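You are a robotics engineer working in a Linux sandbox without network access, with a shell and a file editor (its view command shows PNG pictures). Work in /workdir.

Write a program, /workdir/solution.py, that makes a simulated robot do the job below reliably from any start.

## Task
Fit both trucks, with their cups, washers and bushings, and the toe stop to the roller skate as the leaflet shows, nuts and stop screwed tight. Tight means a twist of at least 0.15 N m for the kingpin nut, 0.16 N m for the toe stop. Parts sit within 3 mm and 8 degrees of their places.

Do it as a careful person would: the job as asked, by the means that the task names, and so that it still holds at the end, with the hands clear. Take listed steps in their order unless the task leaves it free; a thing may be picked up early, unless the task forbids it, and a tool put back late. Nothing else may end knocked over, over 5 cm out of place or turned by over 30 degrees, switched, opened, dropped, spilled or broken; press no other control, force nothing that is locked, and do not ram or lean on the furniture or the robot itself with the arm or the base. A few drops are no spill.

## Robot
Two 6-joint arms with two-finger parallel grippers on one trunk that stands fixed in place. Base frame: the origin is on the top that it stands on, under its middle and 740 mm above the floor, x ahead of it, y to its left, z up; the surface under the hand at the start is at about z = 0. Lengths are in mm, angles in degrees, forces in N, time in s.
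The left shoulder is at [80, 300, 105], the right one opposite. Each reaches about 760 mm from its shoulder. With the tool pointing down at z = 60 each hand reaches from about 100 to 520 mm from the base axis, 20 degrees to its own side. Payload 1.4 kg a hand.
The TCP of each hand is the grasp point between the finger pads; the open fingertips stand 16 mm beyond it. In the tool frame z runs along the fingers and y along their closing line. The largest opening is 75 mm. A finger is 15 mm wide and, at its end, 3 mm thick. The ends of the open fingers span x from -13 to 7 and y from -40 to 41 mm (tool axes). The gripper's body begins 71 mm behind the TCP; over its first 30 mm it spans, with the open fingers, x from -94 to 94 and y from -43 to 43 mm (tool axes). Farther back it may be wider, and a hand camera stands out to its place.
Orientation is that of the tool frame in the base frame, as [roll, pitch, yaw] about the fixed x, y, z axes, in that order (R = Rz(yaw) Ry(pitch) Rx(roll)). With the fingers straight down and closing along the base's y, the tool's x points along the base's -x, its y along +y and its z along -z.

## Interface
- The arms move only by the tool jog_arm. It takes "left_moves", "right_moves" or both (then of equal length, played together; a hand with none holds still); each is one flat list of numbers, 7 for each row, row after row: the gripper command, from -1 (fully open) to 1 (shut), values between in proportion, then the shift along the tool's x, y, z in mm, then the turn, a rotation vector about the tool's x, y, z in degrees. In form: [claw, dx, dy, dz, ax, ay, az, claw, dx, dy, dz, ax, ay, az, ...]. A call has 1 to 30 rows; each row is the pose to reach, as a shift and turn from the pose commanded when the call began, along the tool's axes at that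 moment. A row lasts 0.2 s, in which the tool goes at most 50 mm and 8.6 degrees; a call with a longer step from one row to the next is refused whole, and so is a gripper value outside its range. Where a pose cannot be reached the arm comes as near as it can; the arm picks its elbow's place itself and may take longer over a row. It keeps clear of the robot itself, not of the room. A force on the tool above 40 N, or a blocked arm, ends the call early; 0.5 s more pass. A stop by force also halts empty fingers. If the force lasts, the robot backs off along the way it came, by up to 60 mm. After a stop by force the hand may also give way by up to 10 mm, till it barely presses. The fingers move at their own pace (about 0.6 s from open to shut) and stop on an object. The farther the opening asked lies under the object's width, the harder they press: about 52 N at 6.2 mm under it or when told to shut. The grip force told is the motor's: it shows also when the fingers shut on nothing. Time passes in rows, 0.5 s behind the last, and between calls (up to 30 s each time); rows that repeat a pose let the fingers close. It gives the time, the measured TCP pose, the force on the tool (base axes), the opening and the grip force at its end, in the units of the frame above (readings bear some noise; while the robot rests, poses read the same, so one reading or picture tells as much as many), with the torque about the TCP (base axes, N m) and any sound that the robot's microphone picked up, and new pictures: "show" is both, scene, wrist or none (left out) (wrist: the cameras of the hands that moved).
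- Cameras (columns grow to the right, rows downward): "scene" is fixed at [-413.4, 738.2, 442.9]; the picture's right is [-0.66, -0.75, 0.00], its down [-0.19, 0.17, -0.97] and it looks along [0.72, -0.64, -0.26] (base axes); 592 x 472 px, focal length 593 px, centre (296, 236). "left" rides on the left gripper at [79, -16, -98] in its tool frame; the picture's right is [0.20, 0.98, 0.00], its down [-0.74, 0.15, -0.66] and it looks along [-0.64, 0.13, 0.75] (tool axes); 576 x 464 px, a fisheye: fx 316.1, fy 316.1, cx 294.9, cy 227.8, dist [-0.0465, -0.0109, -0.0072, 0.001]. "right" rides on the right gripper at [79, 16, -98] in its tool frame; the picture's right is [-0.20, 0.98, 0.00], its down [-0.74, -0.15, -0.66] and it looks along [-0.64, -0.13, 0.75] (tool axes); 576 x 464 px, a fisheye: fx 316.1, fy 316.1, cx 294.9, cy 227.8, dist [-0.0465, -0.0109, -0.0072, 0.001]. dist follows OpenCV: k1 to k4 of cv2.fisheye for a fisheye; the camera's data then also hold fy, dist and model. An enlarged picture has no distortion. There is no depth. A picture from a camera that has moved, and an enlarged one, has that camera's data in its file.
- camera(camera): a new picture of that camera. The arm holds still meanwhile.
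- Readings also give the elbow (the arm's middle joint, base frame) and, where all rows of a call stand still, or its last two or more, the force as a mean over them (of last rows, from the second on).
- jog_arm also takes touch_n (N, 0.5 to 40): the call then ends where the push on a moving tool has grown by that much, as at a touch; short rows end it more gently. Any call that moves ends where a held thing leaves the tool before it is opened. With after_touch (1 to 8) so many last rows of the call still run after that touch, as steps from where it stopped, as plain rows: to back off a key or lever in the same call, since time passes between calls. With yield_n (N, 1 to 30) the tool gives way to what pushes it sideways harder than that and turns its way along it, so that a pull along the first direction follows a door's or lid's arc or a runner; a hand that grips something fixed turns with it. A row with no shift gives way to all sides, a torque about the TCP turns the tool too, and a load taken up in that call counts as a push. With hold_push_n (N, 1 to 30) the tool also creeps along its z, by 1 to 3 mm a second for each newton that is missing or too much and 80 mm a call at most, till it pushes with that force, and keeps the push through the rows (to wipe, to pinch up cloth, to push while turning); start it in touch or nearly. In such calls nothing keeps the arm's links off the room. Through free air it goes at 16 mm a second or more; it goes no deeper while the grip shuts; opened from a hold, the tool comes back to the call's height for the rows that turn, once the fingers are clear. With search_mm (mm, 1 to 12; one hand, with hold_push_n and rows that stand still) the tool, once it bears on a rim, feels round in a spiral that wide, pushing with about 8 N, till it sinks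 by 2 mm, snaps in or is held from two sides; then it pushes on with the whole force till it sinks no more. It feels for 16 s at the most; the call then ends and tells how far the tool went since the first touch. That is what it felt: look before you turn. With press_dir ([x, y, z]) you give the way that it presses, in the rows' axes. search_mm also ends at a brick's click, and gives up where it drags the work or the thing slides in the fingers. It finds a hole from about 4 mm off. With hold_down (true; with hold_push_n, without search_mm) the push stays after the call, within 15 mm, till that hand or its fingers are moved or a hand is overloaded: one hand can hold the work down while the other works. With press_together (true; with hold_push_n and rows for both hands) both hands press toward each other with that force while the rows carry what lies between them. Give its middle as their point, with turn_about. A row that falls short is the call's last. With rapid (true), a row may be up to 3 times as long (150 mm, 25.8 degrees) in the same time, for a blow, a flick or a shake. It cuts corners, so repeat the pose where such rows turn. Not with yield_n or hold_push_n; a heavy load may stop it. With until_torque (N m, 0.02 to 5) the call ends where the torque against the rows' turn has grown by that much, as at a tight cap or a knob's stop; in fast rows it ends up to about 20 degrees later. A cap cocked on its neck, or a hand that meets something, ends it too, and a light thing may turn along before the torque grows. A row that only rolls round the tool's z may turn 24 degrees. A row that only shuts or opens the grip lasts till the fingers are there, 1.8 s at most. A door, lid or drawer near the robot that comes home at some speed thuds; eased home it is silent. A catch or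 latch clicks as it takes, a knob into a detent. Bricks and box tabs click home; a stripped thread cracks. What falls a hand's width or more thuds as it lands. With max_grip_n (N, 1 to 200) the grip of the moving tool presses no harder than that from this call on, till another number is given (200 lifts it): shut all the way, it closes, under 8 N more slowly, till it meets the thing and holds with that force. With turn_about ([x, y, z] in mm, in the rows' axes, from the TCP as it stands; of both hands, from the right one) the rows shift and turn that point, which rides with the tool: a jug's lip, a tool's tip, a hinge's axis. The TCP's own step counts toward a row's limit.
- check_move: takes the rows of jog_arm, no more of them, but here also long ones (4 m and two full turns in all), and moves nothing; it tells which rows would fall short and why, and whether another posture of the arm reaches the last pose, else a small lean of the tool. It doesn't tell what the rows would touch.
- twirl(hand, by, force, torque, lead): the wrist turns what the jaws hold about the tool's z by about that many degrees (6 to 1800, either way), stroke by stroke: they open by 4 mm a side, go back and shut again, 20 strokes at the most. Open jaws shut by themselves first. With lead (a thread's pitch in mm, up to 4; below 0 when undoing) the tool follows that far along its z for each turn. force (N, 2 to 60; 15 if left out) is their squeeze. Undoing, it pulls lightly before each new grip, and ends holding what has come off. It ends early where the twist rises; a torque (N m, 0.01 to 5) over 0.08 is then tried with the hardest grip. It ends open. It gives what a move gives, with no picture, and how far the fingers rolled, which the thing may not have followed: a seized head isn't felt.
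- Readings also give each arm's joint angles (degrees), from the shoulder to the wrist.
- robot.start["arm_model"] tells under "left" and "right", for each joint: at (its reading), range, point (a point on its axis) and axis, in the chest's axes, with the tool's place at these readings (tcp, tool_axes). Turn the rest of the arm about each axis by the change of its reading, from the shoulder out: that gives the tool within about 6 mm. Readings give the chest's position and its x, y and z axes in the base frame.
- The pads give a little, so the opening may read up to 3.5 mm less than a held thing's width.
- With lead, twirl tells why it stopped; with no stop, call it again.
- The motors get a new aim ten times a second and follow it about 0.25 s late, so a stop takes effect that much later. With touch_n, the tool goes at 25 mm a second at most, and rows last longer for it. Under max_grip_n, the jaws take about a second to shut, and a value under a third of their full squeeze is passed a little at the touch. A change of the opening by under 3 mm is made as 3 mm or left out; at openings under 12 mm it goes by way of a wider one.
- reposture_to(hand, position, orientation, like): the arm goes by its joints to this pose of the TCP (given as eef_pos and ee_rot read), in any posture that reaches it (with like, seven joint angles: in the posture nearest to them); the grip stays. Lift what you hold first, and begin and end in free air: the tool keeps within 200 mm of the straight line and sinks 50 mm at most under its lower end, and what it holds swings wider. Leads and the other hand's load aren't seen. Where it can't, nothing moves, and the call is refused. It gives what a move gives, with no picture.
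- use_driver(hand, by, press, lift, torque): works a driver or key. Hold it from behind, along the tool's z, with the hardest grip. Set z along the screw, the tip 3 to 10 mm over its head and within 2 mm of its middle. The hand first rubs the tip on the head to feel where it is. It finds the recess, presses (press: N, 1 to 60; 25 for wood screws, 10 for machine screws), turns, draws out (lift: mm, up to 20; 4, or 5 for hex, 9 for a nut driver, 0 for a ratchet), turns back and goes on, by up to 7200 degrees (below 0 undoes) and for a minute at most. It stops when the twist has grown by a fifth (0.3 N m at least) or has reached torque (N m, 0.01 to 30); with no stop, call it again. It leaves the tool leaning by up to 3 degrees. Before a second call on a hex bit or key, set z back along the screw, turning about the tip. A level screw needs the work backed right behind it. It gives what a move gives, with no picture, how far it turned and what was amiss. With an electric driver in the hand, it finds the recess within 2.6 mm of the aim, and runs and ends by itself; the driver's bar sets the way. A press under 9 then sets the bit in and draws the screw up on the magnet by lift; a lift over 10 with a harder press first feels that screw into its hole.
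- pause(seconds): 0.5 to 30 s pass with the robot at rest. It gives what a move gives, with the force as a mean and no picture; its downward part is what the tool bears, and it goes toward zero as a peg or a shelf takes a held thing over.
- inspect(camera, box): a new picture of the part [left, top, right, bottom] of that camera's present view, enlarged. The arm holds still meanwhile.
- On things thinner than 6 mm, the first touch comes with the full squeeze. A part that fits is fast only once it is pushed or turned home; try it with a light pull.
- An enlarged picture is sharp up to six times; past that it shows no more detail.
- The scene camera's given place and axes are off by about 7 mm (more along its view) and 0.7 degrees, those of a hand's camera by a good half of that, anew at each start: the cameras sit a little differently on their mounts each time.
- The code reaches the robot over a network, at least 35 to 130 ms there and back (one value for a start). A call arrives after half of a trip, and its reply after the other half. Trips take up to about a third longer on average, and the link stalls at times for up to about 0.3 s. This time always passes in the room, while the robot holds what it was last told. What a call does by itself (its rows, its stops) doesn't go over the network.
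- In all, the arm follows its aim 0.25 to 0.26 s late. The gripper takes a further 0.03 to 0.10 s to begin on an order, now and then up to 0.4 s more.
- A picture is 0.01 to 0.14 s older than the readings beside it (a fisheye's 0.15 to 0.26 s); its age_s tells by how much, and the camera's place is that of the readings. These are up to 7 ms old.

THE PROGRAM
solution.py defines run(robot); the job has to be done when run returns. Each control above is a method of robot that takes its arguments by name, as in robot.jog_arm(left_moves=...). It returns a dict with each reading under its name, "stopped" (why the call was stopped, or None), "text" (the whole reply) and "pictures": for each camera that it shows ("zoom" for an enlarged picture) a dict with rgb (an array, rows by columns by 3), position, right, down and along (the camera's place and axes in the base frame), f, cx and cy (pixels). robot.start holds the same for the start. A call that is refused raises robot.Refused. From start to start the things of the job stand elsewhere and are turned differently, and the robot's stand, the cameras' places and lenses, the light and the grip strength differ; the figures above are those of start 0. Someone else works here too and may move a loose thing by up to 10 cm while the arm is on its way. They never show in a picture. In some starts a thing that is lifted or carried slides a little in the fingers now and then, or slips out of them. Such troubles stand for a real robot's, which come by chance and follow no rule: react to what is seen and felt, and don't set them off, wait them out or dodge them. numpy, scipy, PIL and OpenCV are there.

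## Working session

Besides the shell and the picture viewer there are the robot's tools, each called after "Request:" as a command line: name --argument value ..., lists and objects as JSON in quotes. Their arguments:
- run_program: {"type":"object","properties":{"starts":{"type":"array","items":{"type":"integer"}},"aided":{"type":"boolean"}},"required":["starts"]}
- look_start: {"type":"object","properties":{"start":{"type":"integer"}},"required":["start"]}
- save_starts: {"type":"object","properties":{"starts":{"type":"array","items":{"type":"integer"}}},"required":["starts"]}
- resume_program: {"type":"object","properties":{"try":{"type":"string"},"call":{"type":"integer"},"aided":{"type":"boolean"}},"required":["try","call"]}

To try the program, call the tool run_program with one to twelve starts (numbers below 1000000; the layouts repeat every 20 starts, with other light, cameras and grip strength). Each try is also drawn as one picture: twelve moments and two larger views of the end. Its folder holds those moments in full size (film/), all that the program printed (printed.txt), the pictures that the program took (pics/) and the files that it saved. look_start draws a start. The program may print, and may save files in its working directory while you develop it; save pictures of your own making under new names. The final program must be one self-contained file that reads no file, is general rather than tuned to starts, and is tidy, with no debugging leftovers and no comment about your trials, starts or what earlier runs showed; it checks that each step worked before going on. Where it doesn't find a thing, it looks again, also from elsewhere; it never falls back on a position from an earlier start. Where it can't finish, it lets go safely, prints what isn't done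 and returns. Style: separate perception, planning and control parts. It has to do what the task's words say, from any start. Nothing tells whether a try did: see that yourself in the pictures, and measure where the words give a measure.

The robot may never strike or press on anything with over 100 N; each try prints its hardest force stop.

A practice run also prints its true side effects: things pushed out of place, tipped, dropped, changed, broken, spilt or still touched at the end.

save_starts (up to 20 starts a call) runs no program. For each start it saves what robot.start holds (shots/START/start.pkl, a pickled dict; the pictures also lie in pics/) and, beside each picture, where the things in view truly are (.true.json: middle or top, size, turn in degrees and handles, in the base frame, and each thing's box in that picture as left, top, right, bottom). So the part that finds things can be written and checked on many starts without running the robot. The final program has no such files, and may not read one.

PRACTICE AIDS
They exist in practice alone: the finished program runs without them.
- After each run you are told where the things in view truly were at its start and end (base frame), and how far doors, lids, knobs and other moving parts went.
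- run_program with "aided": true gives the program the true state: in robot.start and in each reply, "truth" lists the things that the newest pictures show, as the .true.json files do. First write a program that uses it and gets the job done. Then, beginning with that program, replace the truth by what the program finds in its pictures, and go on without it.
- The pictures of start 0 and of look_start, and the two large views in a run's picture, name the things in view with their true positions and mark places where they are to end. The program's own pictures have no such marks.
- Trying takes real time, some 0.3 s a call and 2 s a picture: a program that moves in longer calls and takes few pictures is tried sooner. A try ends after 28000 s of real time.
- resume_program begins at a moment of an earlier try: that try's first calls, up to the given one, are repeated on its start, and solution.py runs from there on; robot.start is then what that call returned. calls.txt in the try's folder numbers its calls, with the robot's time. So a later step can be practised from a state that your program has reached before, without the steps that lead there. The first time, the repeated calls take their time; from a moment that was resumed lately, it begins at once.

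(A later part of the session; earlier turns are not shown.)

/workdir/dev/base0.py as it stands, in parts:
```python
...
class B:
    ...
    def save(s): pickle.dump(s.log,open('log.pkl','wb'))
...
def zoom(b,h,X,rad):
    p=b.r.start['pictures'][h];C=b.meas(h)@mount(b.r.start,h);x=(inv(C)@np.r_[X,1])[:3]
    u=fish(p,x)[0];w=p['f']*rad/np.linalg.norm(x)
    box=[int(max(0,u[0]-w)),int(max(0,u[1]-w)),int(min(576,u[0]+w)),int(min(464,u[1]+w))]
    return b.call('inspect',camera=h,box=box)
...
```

View /workdir/pics/ends_038.png

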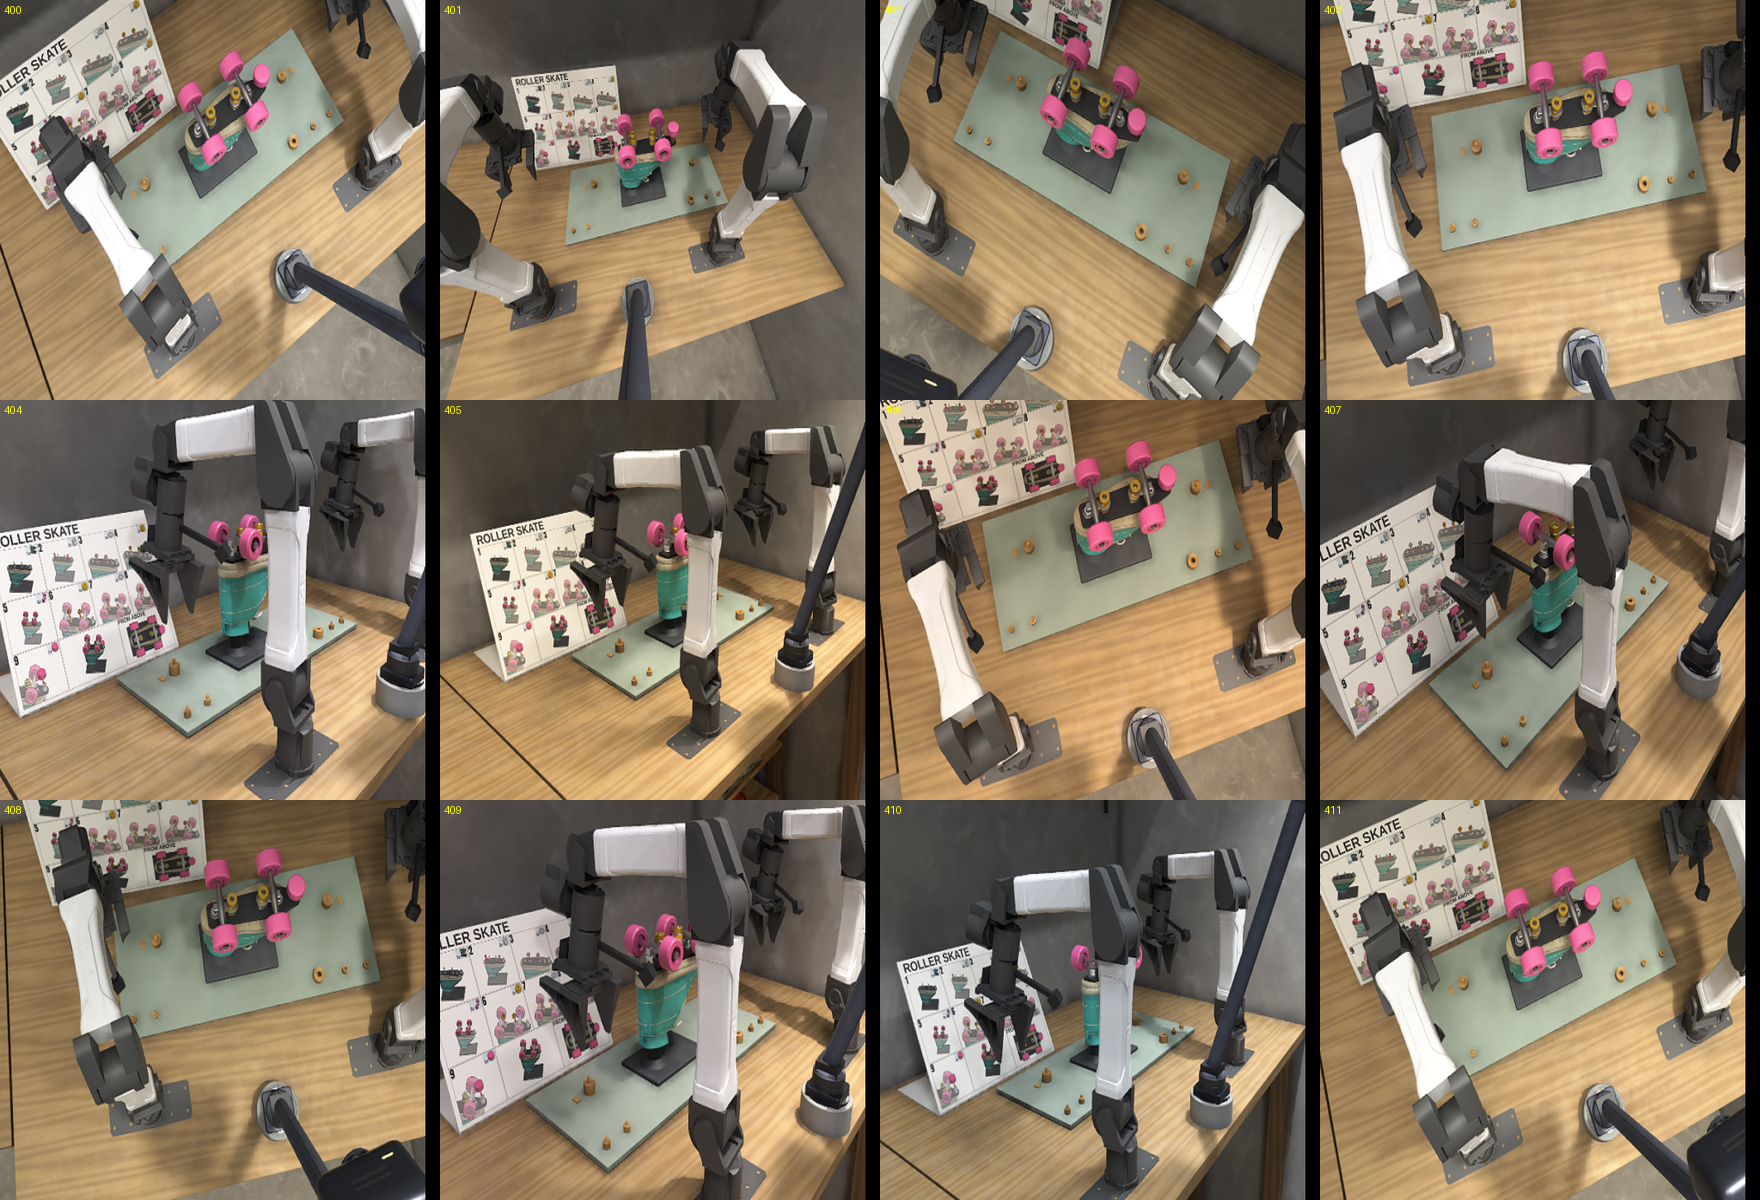

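View /workdir/pics/ends_039.png

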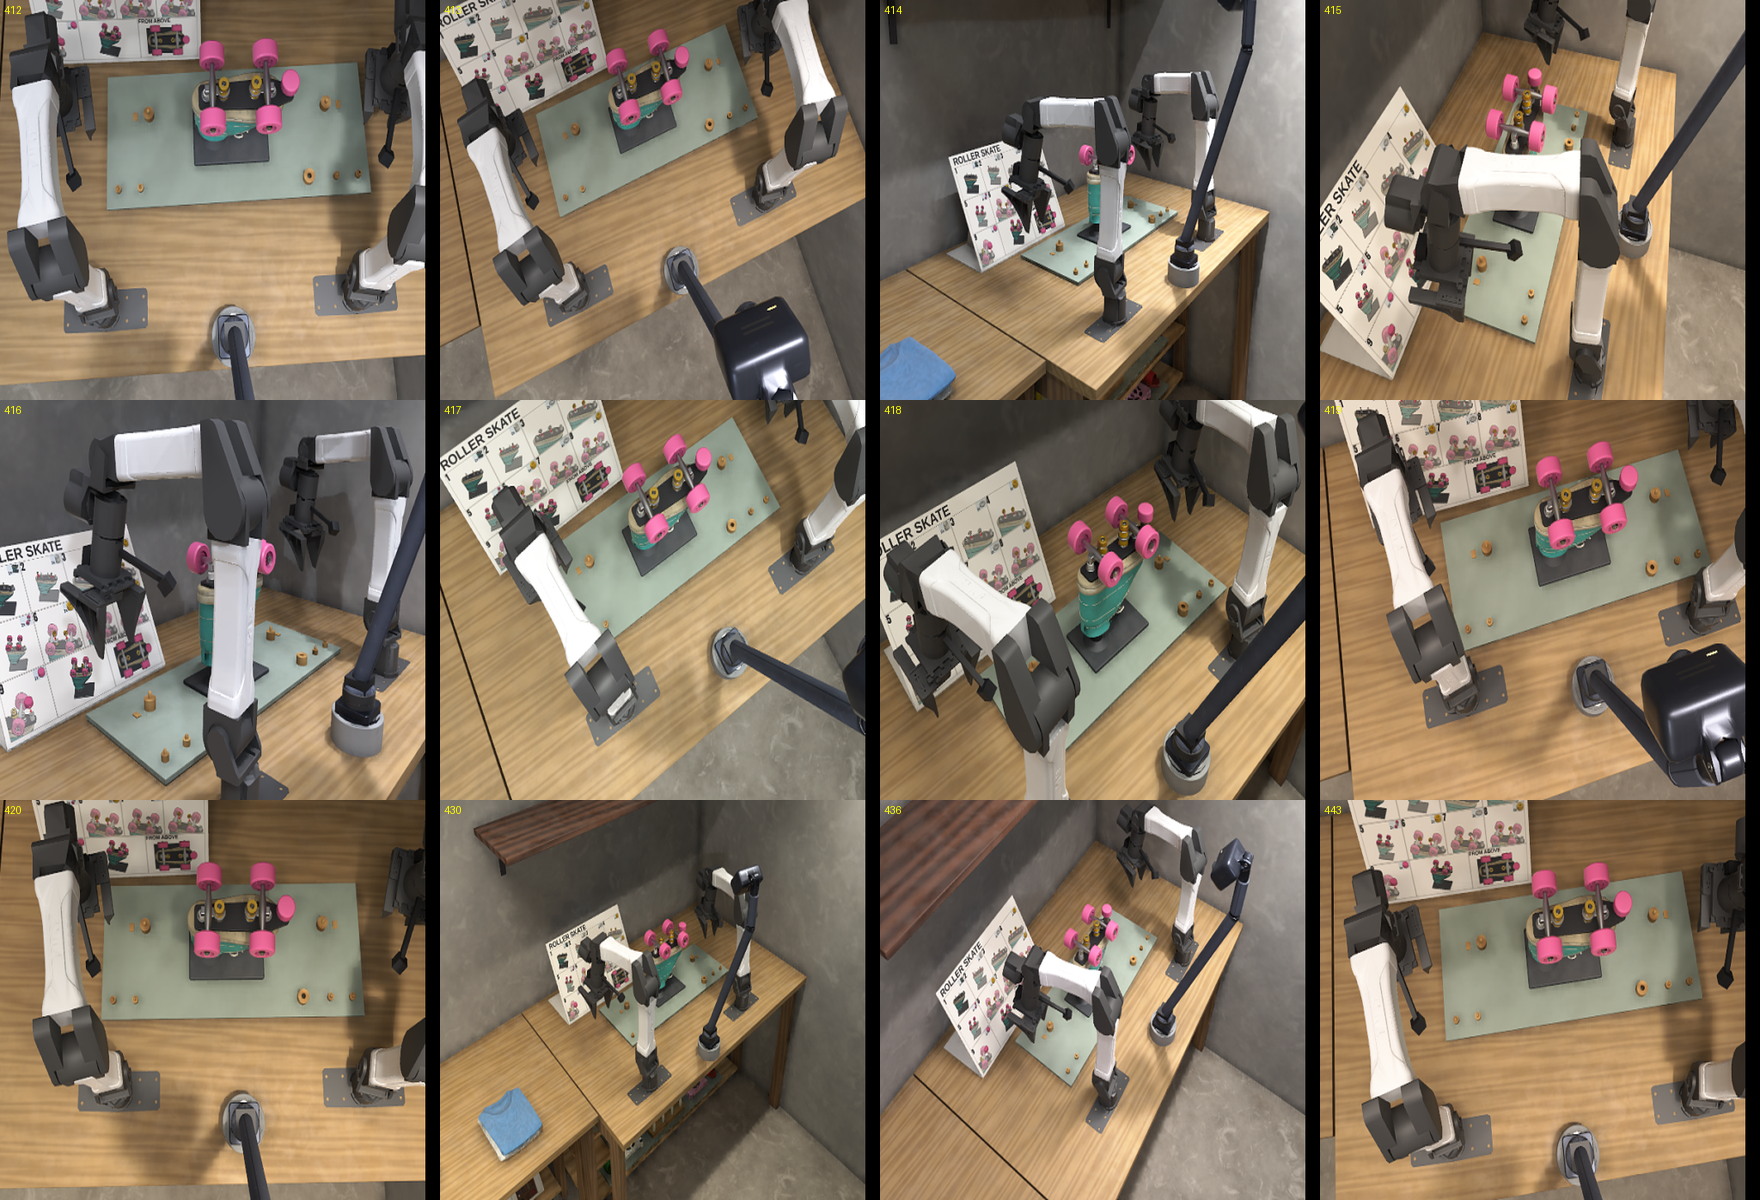

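```bash
cd /workdir && cat src/j_job.py
```

```text
SQUEEZE = {CUP: 25, WASHER: 25, BUSHING: 20, TRUCK: 200, NUT: 200, STOP: 25}
PITCH, TIGHT = 1.25, 0.24


class Fitter:
    """Takes parts, brings them to the skate and screws them on."""

    def __init__(self, robot):
        self.world = World(robot.start)
        self.planner = Planner(self.world)
        self.rig = Rig(robot, self.world, self.planner)
        self.scout = Scout(self.world, self.planner, self.rig)
        self.hold = Hold()

    def approach(self, hold, opening=None):
        """Brings the hand over a hold, and has a look."""
        arm, T = hold.arm, hold.pose @ hold.grip.pose
        postures = arm.solve(np.array([raised(T, hold.lift, way_out(T)), T]))
        self.rig.make_way(arm, postures)
        self.rig.travel(arm, postures[0], opening)
        arm.lag = np.zeros(6)
        self.scout.look(arm)

    def pick(self, part, hold):
        arm, rig, grip, kind = hold.arm, self.rig, hold.grip, part.kind
        part.frame.T, self.hold = hold.pose, hold
        self.approach(hold, hold.opening)
        for high, low, pace in ((hold.lift, 20, 14), (20, 0, 4)):
            self.scout.confirm(arm, part, high == hold.lift)
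            if part.kind is not kind:
                raise Trouble(f"what seemed a {kind.name} is a {part.kind.name}")
            part.frame.T = nearest_twin(kind, part.frame.T, hold.pose)
            T = part.frame.T @ grip.pose
            if not self.planner.still_free(hold, part, T):
                raise Trouble(f"something is in the way of a {kind.name}")
            rig.slide(arm, T, high, low, pace, way_out(T))
            rig.trim(arm, raised(T, low, way_out(T)), 1.0)
        if kind is WASHER and apply(grip.pose, TIP_CORNERS)[:, 2].min() > -WASHER.half:
            rig.slide(arm, T, 0, -3, 1.5)
        rig.grip(arm, 0, max_grip_n=SQUEEZE[kind])
        self.check_grip(arm)
        part.attach(arm.tool)
        arm.held, part.frame.T[1, 3] = part, inverse(grip.pose)[1, 3]
        rig.slide(arm, T, 0, 20, 7, way_out(T))
        rig.slide(arm, T, 20, hold.lift, 16, way_out(T))
        self.check_grip(arm)

    def check_grip(self, arm):
        if not -5 < arm.gap - self.hold.grip.width < 2.5:
            raise Trouble(f"the {arm.name} hand doesn't hold the part as it should")

    def let_go(self, arm, opening, T):
        """Opens the fingers; the part that they held is expected at the pose T."""
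        frame, arm.held = arm.held.frame, None
        frame.parent, frame.T = None, T
        self.rig.grip(arm, opening)

    def put_down(self, hold):
        arm, part, T = hold.arm, hold.arm.held, hold.pose @ hold.grip.pose
        self.approach(hold)
        self.check_grip(arm)
        T = raised(T, max(lowest(hold.pose, part.kind.beads) - lowest(T @ part.frame.T, part.kind.beads), 0))
        self.rig.slide(arm, T, hold.lift, 12, 14, way_out(T))
        self.rig.trim(arm, raised(T, 12, way_out(T)), 1.5)
        self.rig.slide(arm, T, 12, -0.5, 3, way_out(T))
        self.let_go(arm, hold.opening, hold.pose)
        self.rig.slide(arm, T, 0, hold.lift, 10, way_out(T))
        self.scout.look(arm)
        self.scout.confirm(arm, part, True)

    def nudge(self, part):
        """Pushes a part out of a tight spot, if that can be done. It is then to be sought anew."""
        hold, rig, believed = self.planner.nudging(part), self.rig, part.centre
        if hold:
            self.approach(hold, hold.opening)
            self.scout.confirm(hold.arm, part, True)
            T, ahead = shift(part.centre - believed) @ hold.pose @ hold.grip.pose, hold.pose[:3, 0]
            T = raised(T, min(part.centre[2] - 2.5 - lowest(T, hold.arm.hand()), 0))
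            rig.slide(hold.arm, T, hold.lift, 12, 14)
            rig.trim(hold.arm, raised(T, 12))
            rig.slide(hold.arm, T, 12, 0)
            rig.slide(hold.arm, T, 0, NUDGE, 3, ahead)
            rig.slide(hold.arm, raised(T, NUDGE, ahead), 0, hold.lift, 10)
        self.scout.lose(part)

    def bring(self, seat):
        """Brings a part to its seat, if need be after laying it down otherwise, unless one proves to be there."""
        kind = seat.kind
        for _ in range(4):
            parts = sorted(self.scout.seek(kind), key=lambda part: self.offset(part, seat))
            if parts[0].aloft and self.offset(parts[0], seat)[0] < 8:
                nearest = min(self.world.arms, key=lambda arm: norm(arm.tool.T[:3, 3] - parts[0].centre))
                if self.check_seat([nearest], parts[0], seat):
                    return
            if kind is TRUCK:
                parts = [max(parts, key=lambda part: part.centre[1] * seat.pose[1, 3])]
            for part in parts:
                part.frame.T = rested(kind, part.frame.T)
            part, hold = self.planner.fetching(parts, seat)
            if not hold:
                self.nudge(part)
                raise Trouble(f"a {kind.name} lay where it can't be gripped")
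            self.pick(part, hold)
            if hold.then.grip is None:
                self.place(hold.arm, seat)
                return
            self.put_down(hold.then)
        raise Trouble(f"a {kind.name} can't be turned the right way")

    def measure(self, arms, part, seat, sweep_mm, heights=()):
        """Fits a part in the hand or on the skate, also trying these heights; gives the arms that see it."""
        middle = (part.centre + (*seat.pose[:2, 3], SKATE[2, 3] + 12)) / 2
        views = {arm: self.rig.close_up(arm, middle, 70 if part.kind is TRUCK else 48) for arm in arms}
        if part.frame.parent:
            R = block_diag(*[part.frame.T[:3, :3]] * 2)
            part.frame.expect(part.frame.T, R.T @ np.diag(np.square([3, 6, 3, 2, 1, 2])) @ R)
        else:
            part.doubt(3, 2, 1, 2.5)
        before = part.frame.T
        guesses = [before] + [nearest_twin(part.kind, seat.at(height), before) for height in heights]
        for sweep, enough in ((sweep_mm, 0.28), (14, 0.2 if part.frame.parent else 0.25)):
            supports = self.world.find_at_skate(part, views, sweep, guesses)
            seeing = [arm for arm, support in supports.items() if support > enough]
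            if seeing or not supports:
                break
            part.frame.T, guesses = before, [before]
            for arm in arms:
                arm.refresh()
        return seeing

    def watch(self, arm, part, seat, postures, heights=()):
        """Brings the other hand's camera, clear of this arm's postures, to where it sees a part at a seat.

        Gives both arms if that worked.
        """
        other = self.world.other(arm)
        spots = seat.at(seat.entry + 6)[:3, 3] + [7 * heading(a) + EZ * z for a in range(0, 360, 60) for z in (-18, -2)]
        scene = [entry for entry in self.world.scene() if other.tool not in entry[1].chain()]
        for _ in range(4):
            q = self.planner.watching(other, postures, scene, spots, spots.mean(0) - arm.camera.world[:3, 3])
            with contextlib.suppress(Trouble):
                if q is not None:
                    self.rig.travel(other, q, WIDE_OPEN)
                    if other in self.measure([arm, other], part, seat, 6, heights):
                        return [arm, other]
            if arm.held:
                self.check_grip(arm)
        return []

    @staticmethod
    def seated_tool(part, seat, near):
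        """The tool's pose, as near to a given one as may be, at which the part that it holds is in its seat."""
        return nearest_twin(part.kind, seat.pose, near @ part.frame.T) @ inverse(part.frame.T)

    @staticmethod
    def offset(part, seat):
        """How far a part is beside its seat, and how far over it."""
        return norm((part.centre - seat.pose[:3, 3])[:2]), part.centre[2] - seat.pose[2, 3]

    def enter(self, arms, seat, T):
        """Lines the held part up by sight and lowers it onto its pin or into its hole.

        Gives the tool's pose for the seated part, and how far over that the tool has stopped.
        """
        arm, part, rig = arms[0], arms[0].held, self.rig
        inside, depth = (2, 0.8) if part.kind is CUP else (max(seat.release, seat.entry - 7), 2.5)
        for _ in range(3):
            for look in range(5):
                T = self.seated_tool(part, seat, T)
                if not self.planner.fits_at(arm, seat, T):
                    raise Trouble(f"the {seat.name} has slipped in the hand")
                rig.settle(arm, raised(T, seat.entry + 3))
                self.check_grip(arm)
                if not self.measure(arms, part, seat, 0):
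                    raise Trouble(f"the {seat.name} isn't to be seen in the hand")
                if self.offset(part, seat)[0] < 0.6 + 0.05 * look and part.axis[2] > 0.998:
                    break
            T = self.seated_tool(part, seat, T)
            rig.slide(arm, T, seat.entry + 3, inside, 2)
            self.check_grip(arm)
            self.measure(arms, part, seat, 7)
            beside, over = self.offset(part, seat)
            if beside < 2.5 and over < seat.entry - depth:
                return T, inside
            rig.slide(arm, T, inside, seat.entry + 10)
            self.measure(arms, part, seat, 6)
        raise Trouble(f"the {seat.name} doesn't go on")

    def aim_pivot(self, arms, seat, T, height):
        """Lowers a truck on its pin till its pivot is just over the cup, and lines these two up."""
        arm, part, over_cup = arms[0], arms[0].held, 16
        self.rig.slide(arm, T, height, over_cup, 3)
        for _ in range(3):
            self.measure(arms, part, seat, 0)
            T = self.seated_tool(part, seat, T)
            if norm((apply(part.frame.world, PIVOT) - apply(seat.pose, PIVOT))[:2]) < 1:
                break
            self.rig.trim(arm, raised(T, over_cup), 0.3)
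        return T, over_cup

    def twist_in(self, arm, seat, T):
        """Turns a cup to and fro in the mouth of its socket, pushing ever harder, till it has sunk."""
        mouth, level, angles = seat.entry - 2, arm.tool.T[2, 3], np.linspace(0, CUP_TWIST, 16)
        self.rig.make_way(arm, self.arc(arm, seat, T, angles[::5]))
        part_turns = np.tile(np.r_[angles, angles[::-1]], 2).reshape(8, -1)
        for push, part_turn in zip((6, 6, 10, 10, 16, 16, 24, 24), part_turns):
            postures = self.arc(arm, seat, raised(T, mouth - 2), part_turn)
            self.rig.follow(arm, [q + overshoot(arm.side, q, -push * EZ) for q in postures])
            self.rig.follow(arm, [arm.q + overshoot(arm.side, arm.q, -EZ)])
            if arm.tool.T[2, 3] < min(level - 4.2, T[2, 3] + 2) or arm.tool.T[2, 3] < T[2, 3] + 0.7:
                break
        return turn(-EZ * part_turn[-1], seat.pose[:3, 3]) @ T

    def place(self, arm, seat):
        part, rig, width = arm.held, self.rig, self.hold.grip.width
        plan = self.planner.placing(arm, inverse(part.frame.T), width, seat, 3) or self.hold.then
        T = plan.pose @ inverse(part.frame.T)
        rig.travel(arm, arm.solve(raised(T, seat.entry + 15)))
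        arm.lag = np.zeros(6)
        rig.settle(arm, raised(T, seat.entry + 12), 10)
        postures = arm.solve(raised(T, np.array([[seat.release], [seat.entry + 15]])))
        arms = self.watch(arm, part, seat, postures) or self.measure([arm], part, seat, 6) or [arm]
        T, height = self.enter(arms, seat, T)
        if part.kind is TRUCK:
            T, height = self.aim_pivot(arms, seat, T, height)
        if part.kind is CUP:
            T, arms = self.twist_in(arm, seat, T), [arm]
        elif height > seat.release:
            rig.slide(arm, T, height, seat.release, 3)
        if seat.threaded:
            angle = max(self.planner.swing(arm, seat, T, width + 7)[0][len(BEARINGS) // 2], 0)
            postures = self.arc(arm, seat, raised(T, seat.release + 1), np.arange(0, angle + 1, 6))
            rig.make_way(arm, postures[::3])
            rig.follow(arm, postures)
            T, arms = turn(-EZ * angle, seat.pose[:3, 3]) @ T, [arm]
        landing = seat.at((seat.release + 3) * seat.threaded)
        self.let_go(arm, width + 7, nearest_twin(part.kind, landing, part.frame.world))
        rig.slide(arm, T, seat.release, seat.entry + 15, 8)
        if not self.check_seat(arms, part, seat):
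            raise Trouble(f"the {seat.name} doesn't sit right")

    def check_seat(self, arms, part, seat):
        """Marks a part that was let go as seated if it is seen to sit right, and tells whether it does."""
        heights = np.arange(5, seat.entry + 1, 6)
        seen = self.measure(arms, part, seat, 3, heights) or self.watch(arms[0], part, seat, arms[0].q, heights)
        beside, over = self.offset(part, seat)
        if not seen or over < -4:
            self.scout.lose(part)
            raise Trouble(f"the {seat.name} isn't in its place")
        if beside < 3 and over < (2.8 if part.kind in (CUP, TRUCK) else seat.entry - 2):
            part.seat = seat
        return part.seat is seat

    @staticmethod
    def arc(arm, seat, T, angles):
        """Postures that take the tool clockwise round a seat."""
        return list(arm.solve(np.array([turn(-EZ * angle, seat.pose[:3, 3]) @ T for angle in angles])))

    @staticmethod
    def turned(arm, T):
        """How far the tool has gone clockwise from a pose."""
        return -rotvec(arm.tool.T[:3, :3] @ T[:3, :3].T)[2]

    def stroke(self, arm, seat, T, angle, limit=None):
        """Opens, goes back to the pose T, grips and turns: at once, or step by step till the twist passes a limit.

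        Gives the twist at its end.
        """
        eased = 0.5 - 0.5 * np.cos(np.linspace(0.5, np.pi - 0.5, 8)) / np.cos(0.5)
        back = self.turned(arm, T) * eased[::-1]
        ahead = np.zeros(3) if limit else angle * eased
        stop = self.rig.play(arm, self.arc(arm, seat, T, np.r_[back, ahead]),
                             [2 * seat.kind.radius + 13] * len(back) + [0] * len(ahead),
                             rapid=True, max_grip_n=SQUEEZE[seat.kind])
        for reached in np.arange(12, angle + 1, 12):
            if limit and not stop and (reached == 12 or arm.torque[2] < limit):
                stop = self.rig.play(arm, self.arc(arm, seat, T, [reached - 6, reached]))
        if stop or abs(arm.gap + 1 - 2 * seat.kind.radius) > 4:
            raise Trouble(f"the {seat.name} couldn't be turned: {stop or 'the fingers missed it'}")
        return arm.torque[2]

    def tighten(self, part):
        """Screws a part down in quick strokes, then in slow ones until two in a row meet the twist asked for."""
        seat, rig = part.seat, self.rig
        angle, arm, T = self.planner.screwing(seat)
        if angle < 30:
            raise Trouble(f"there is no room to turn the {seat.name}")
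        height, advance = self.offset(part, seat)[1], PITCH * angle / 360
        postures = np.array(self.arc(arm, seat, raised(T, height), np.linspace(0, angle, 7)))
        rig.make_way(arm, postures)
        halfway = turn(-EZ * angle / 2, seat.pose[:3, 3]) @ T
        rig.travel(arm, arm.solve(raised(halfway, height + 25)), 2 * seat.kind.radius + 13)
        arm.lag, arms, drags, met, former = np.zeros(6), [arm], [0.07], [], np.inf
        self.measure(arms, part, seat, 3)
        rig.slide(arm, halfway, height + 25, height, 8)
        while True:
            if not self.measure(arms, part, seat, 2):
                arms = self.watch(arm, part, seat, postures) or [arm]
            height = max(self.offset(part, seat)[1], -0.5)
            if met[-2:] == [True, True]:
                break
            if height > former - 0.5 or len(met) > 14:
                raise Trouble(f"the {seat.name} doesn't get tight")
            count = 0 if any(met) else min(int((height - 0.6) / advance), 8)
            former = height if count > 5 else np.inf
            for _ in range(count):
                height -= advance
                drags.append(self.stroke(arm, seat, raised(T, height), angle))
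            if count < 4:
                drag = np.median(drags)
                twist = self.stroke(arm, seat, raised(T, height), angle, drag + TIGHT) - drag
                met.append(twist > TIGHT - 0.005)
            part.frame.T = nearest_twin(part.kind, seat.at(height), part.frame.T)
        rig.grip(arm, 2 * seat.kind.radius + 13, 1)
        rig.follow(arm, self.arc(arm, seat, raised(T, height), np.linspace(self.turned(arm, T), angle / 2, 6)))
        rig.slide(arm, halfway, height, 30, 8)
        if height > 2.5:
            raise Trouble(f"the {seat.name} jams before it is down")
        print(f"The {seat.name} is down and holds a twist of {twist:.2f} N m.")

    def recover(self, seat=None):
        """Lifts the hands clear and puts down what they still hold. What has slipped out may lie in its seat."""
        for arm in 2 * self.world.arms:
            part = arm.held
            if part and (arm.gap < min(self.hold.grip.width - 5, 2) or arm.tool.T[2, 3] < 55):
                if seat and self.offset(part, seat)[0] < 20:
                    self.let_go(arm, self.hold.opening, nearest_twin(part.kind, seat.pose, part.frame.world))
                else:
                    self.let_go(arm, self.hold.opening, part.frame.world)
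                    self.scout.lose(part)
            elif not part and arm.opening == 0:
                self.rig.grip(arm, arm.gap + 10)
            with contextlib.suppress(Trouble):
                self.rig.rise(arm)
        for arm in self.world.arms:
            if arm.held:
                rests = self.planner.rests(arm.held)[:60]
                leaves = (self.planner.leaving(arm, arm.held, self.hold.grip, T) for T in rests)
                self.put_down(min(filter(None, leaves), default=self.hold))

    def fit(self, seat):
        """Does one step of the leaflet, with fresh attempts after troubles."""
        self.planner.failed = []
        for attempt in range(20):
            try:
                if attempt:
                    self.recover(seat)
                if not any(part.seat is seat for part in self.world.parts):
                    self.bring(seat)
                if seat.threaded:
                    self.tighten(next(part for part in self.world.parts if part.seat is seat))
                return
            except MISHAPS as trouble:
                print(f"Fitting the {seat.name}: {trouble}.")
                self.planner.failed += filter(None, [self.hold])
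        raise Trouble(f"the {seat.name} couldn't be fitted")

    def withdraw(self):
        with contextlib.suppress(*MISHAPS):
            self.recover()
        for arm in 2 * self.world.arms:
            with contextlib.suppress(Trouble):
                self.rig.make_way(arm, arm.q)


def run(robot):
    fitter, steps = Fitter(robot), seats()
    try:
        fitter.scout.find_board(robot.start)
        fitter.scout.take_stock()
        while steps:
            fitter.fit(steps[0])
            steps.pop(0)
    except MISHAPS as trouble:
        print(f"Stopping, as {trouble}.")
    fitter.withdraw()
    print("Not done: " + ", ".join(seat.name for seat in steps) + "." if steps else "All parts are fitted and tight.")
```

```bash
cd /workdir && python3 - <<'E'
import glob
from PIL import Image, ImageDraw
fs=sorted(f for f in glob.glob('runs/039_start416/pics/*') if f.endswith(('.png','.jpg')))
print(len(fs), fs[-3:])
fs=fs[-24:]
M=Image.new('RGB',(6*290,4*240))
for i,f in enumerate(fs):
    im=Image.open(f).convert('RGB').resize((290,240))
    ImageDraw.Draw(im).text((3,3),f.split('/')[-1],fill='yellow')
    M.paste(im,((i%6)*290,(i//6)*240))
M.save('pics/end416.png')
E
grep -n "#" solution.py | head -40; grep -n -E "^(import|from) " solution.py
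```

```text
242 ['runs/039_start416/pics/786_zoom.png', 'runs/039_start416/pics/790_zoom.png', 'runs/039_start416/pics/793_zoom.png']
17:# ======================================================================================
18:# Geometry
19:# ======================================================================================
261:# ======================================================================================
262:# The shapes of the job. The world frame is the board's: the table top under its middle.
263:# ======================================================================================
393:# ======================================================================================
394:# The robot: kinematics, outer shape, and the error of its readings
395:# ======================================================================================
469:# How far the edges of the square links stand out of their beads.
480:# Each section of a finger is its z, the x of its back and of its front, and its thickness.
670:# ======================================================================================
671:# Perception
672:# ======================================================================================
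1331:# ======================================================================================
1332:# Planning
1333:# ======================================================================================
1787:# ======================================================================================
1788:# Control
1789:# ======================================================================================
1795:# A fit to a picture that shows too little can fail in its arithmetic. That counts as trouble, too.
7:import contextlib
8:import functools
9:import itertools
11:import cv2
12:import numpy as np
13:from scipy.linalg import block_diag
14:from scipy.spatial import ConvexHull
15:from scipy.spatial.transform import Rotation
```

View /workdir/pics/end416.png

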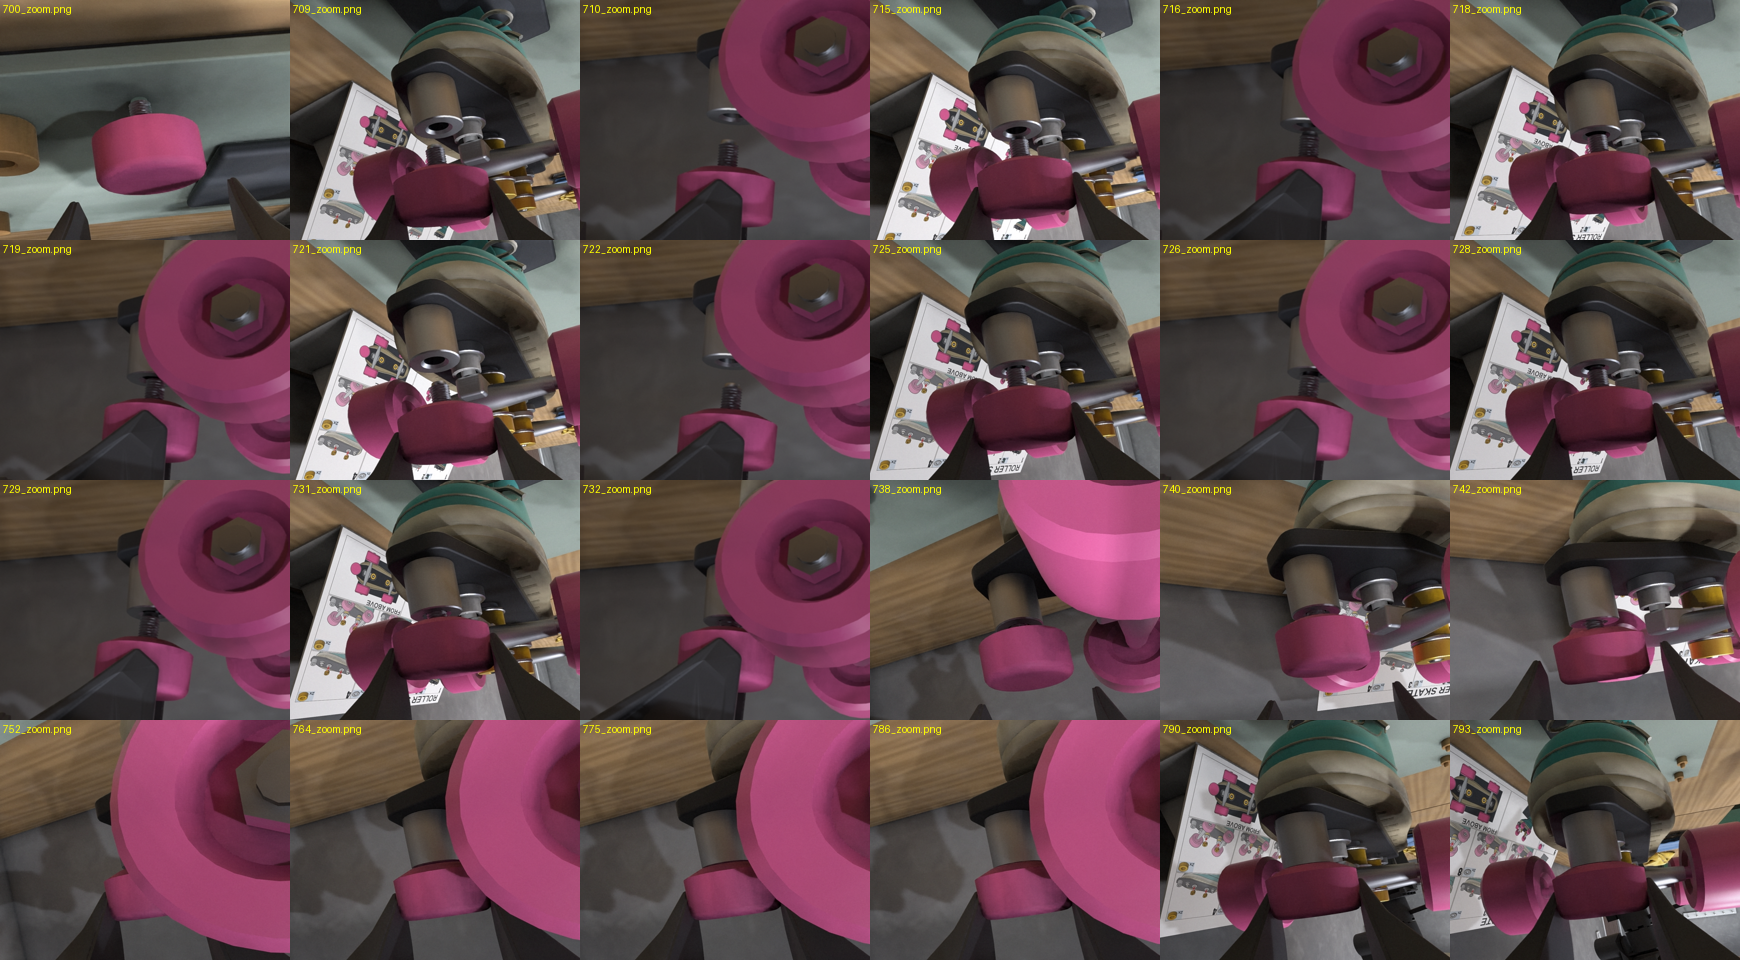

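```bash
cd /workdir && python3 - <<'E'
import glob
from PIL import Image, ImageDraw
fs=sorted(f for f in glob.glob('runs/039_start416/pics/*zoom.png'))
fs=fs[-66:-26][::2]
M=Image.new('RGB',(5*340,4*280))
for i,f in enumerate(fs):
    im=Image.open(f).convert('RGB').resize((340,280))
    ImageDraw.Draw(im).text((3,3),f.split('/')[-1],fill='yellow')
    M.paste(im,((i%5)*340,(i//5)*280))
M.save('pics/nuts416.png')
E
```

```text
(no output)
```

View /workdir/pics/nuts416.png

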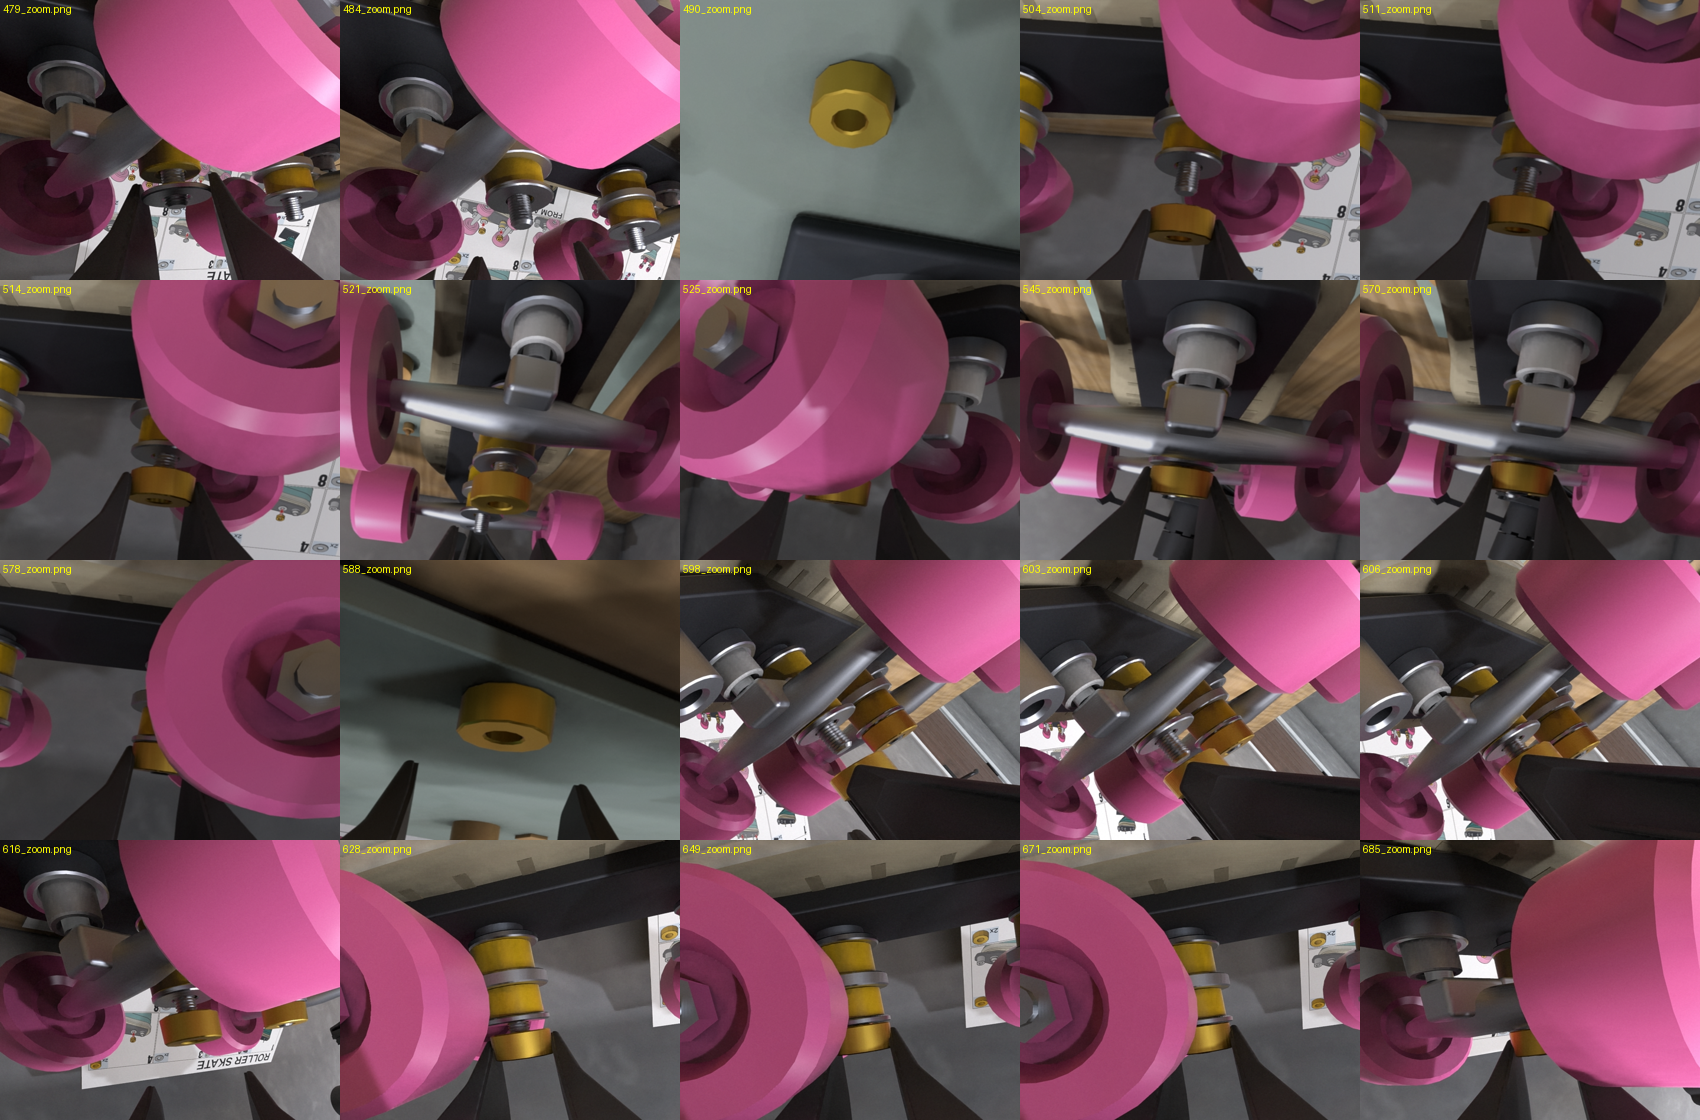

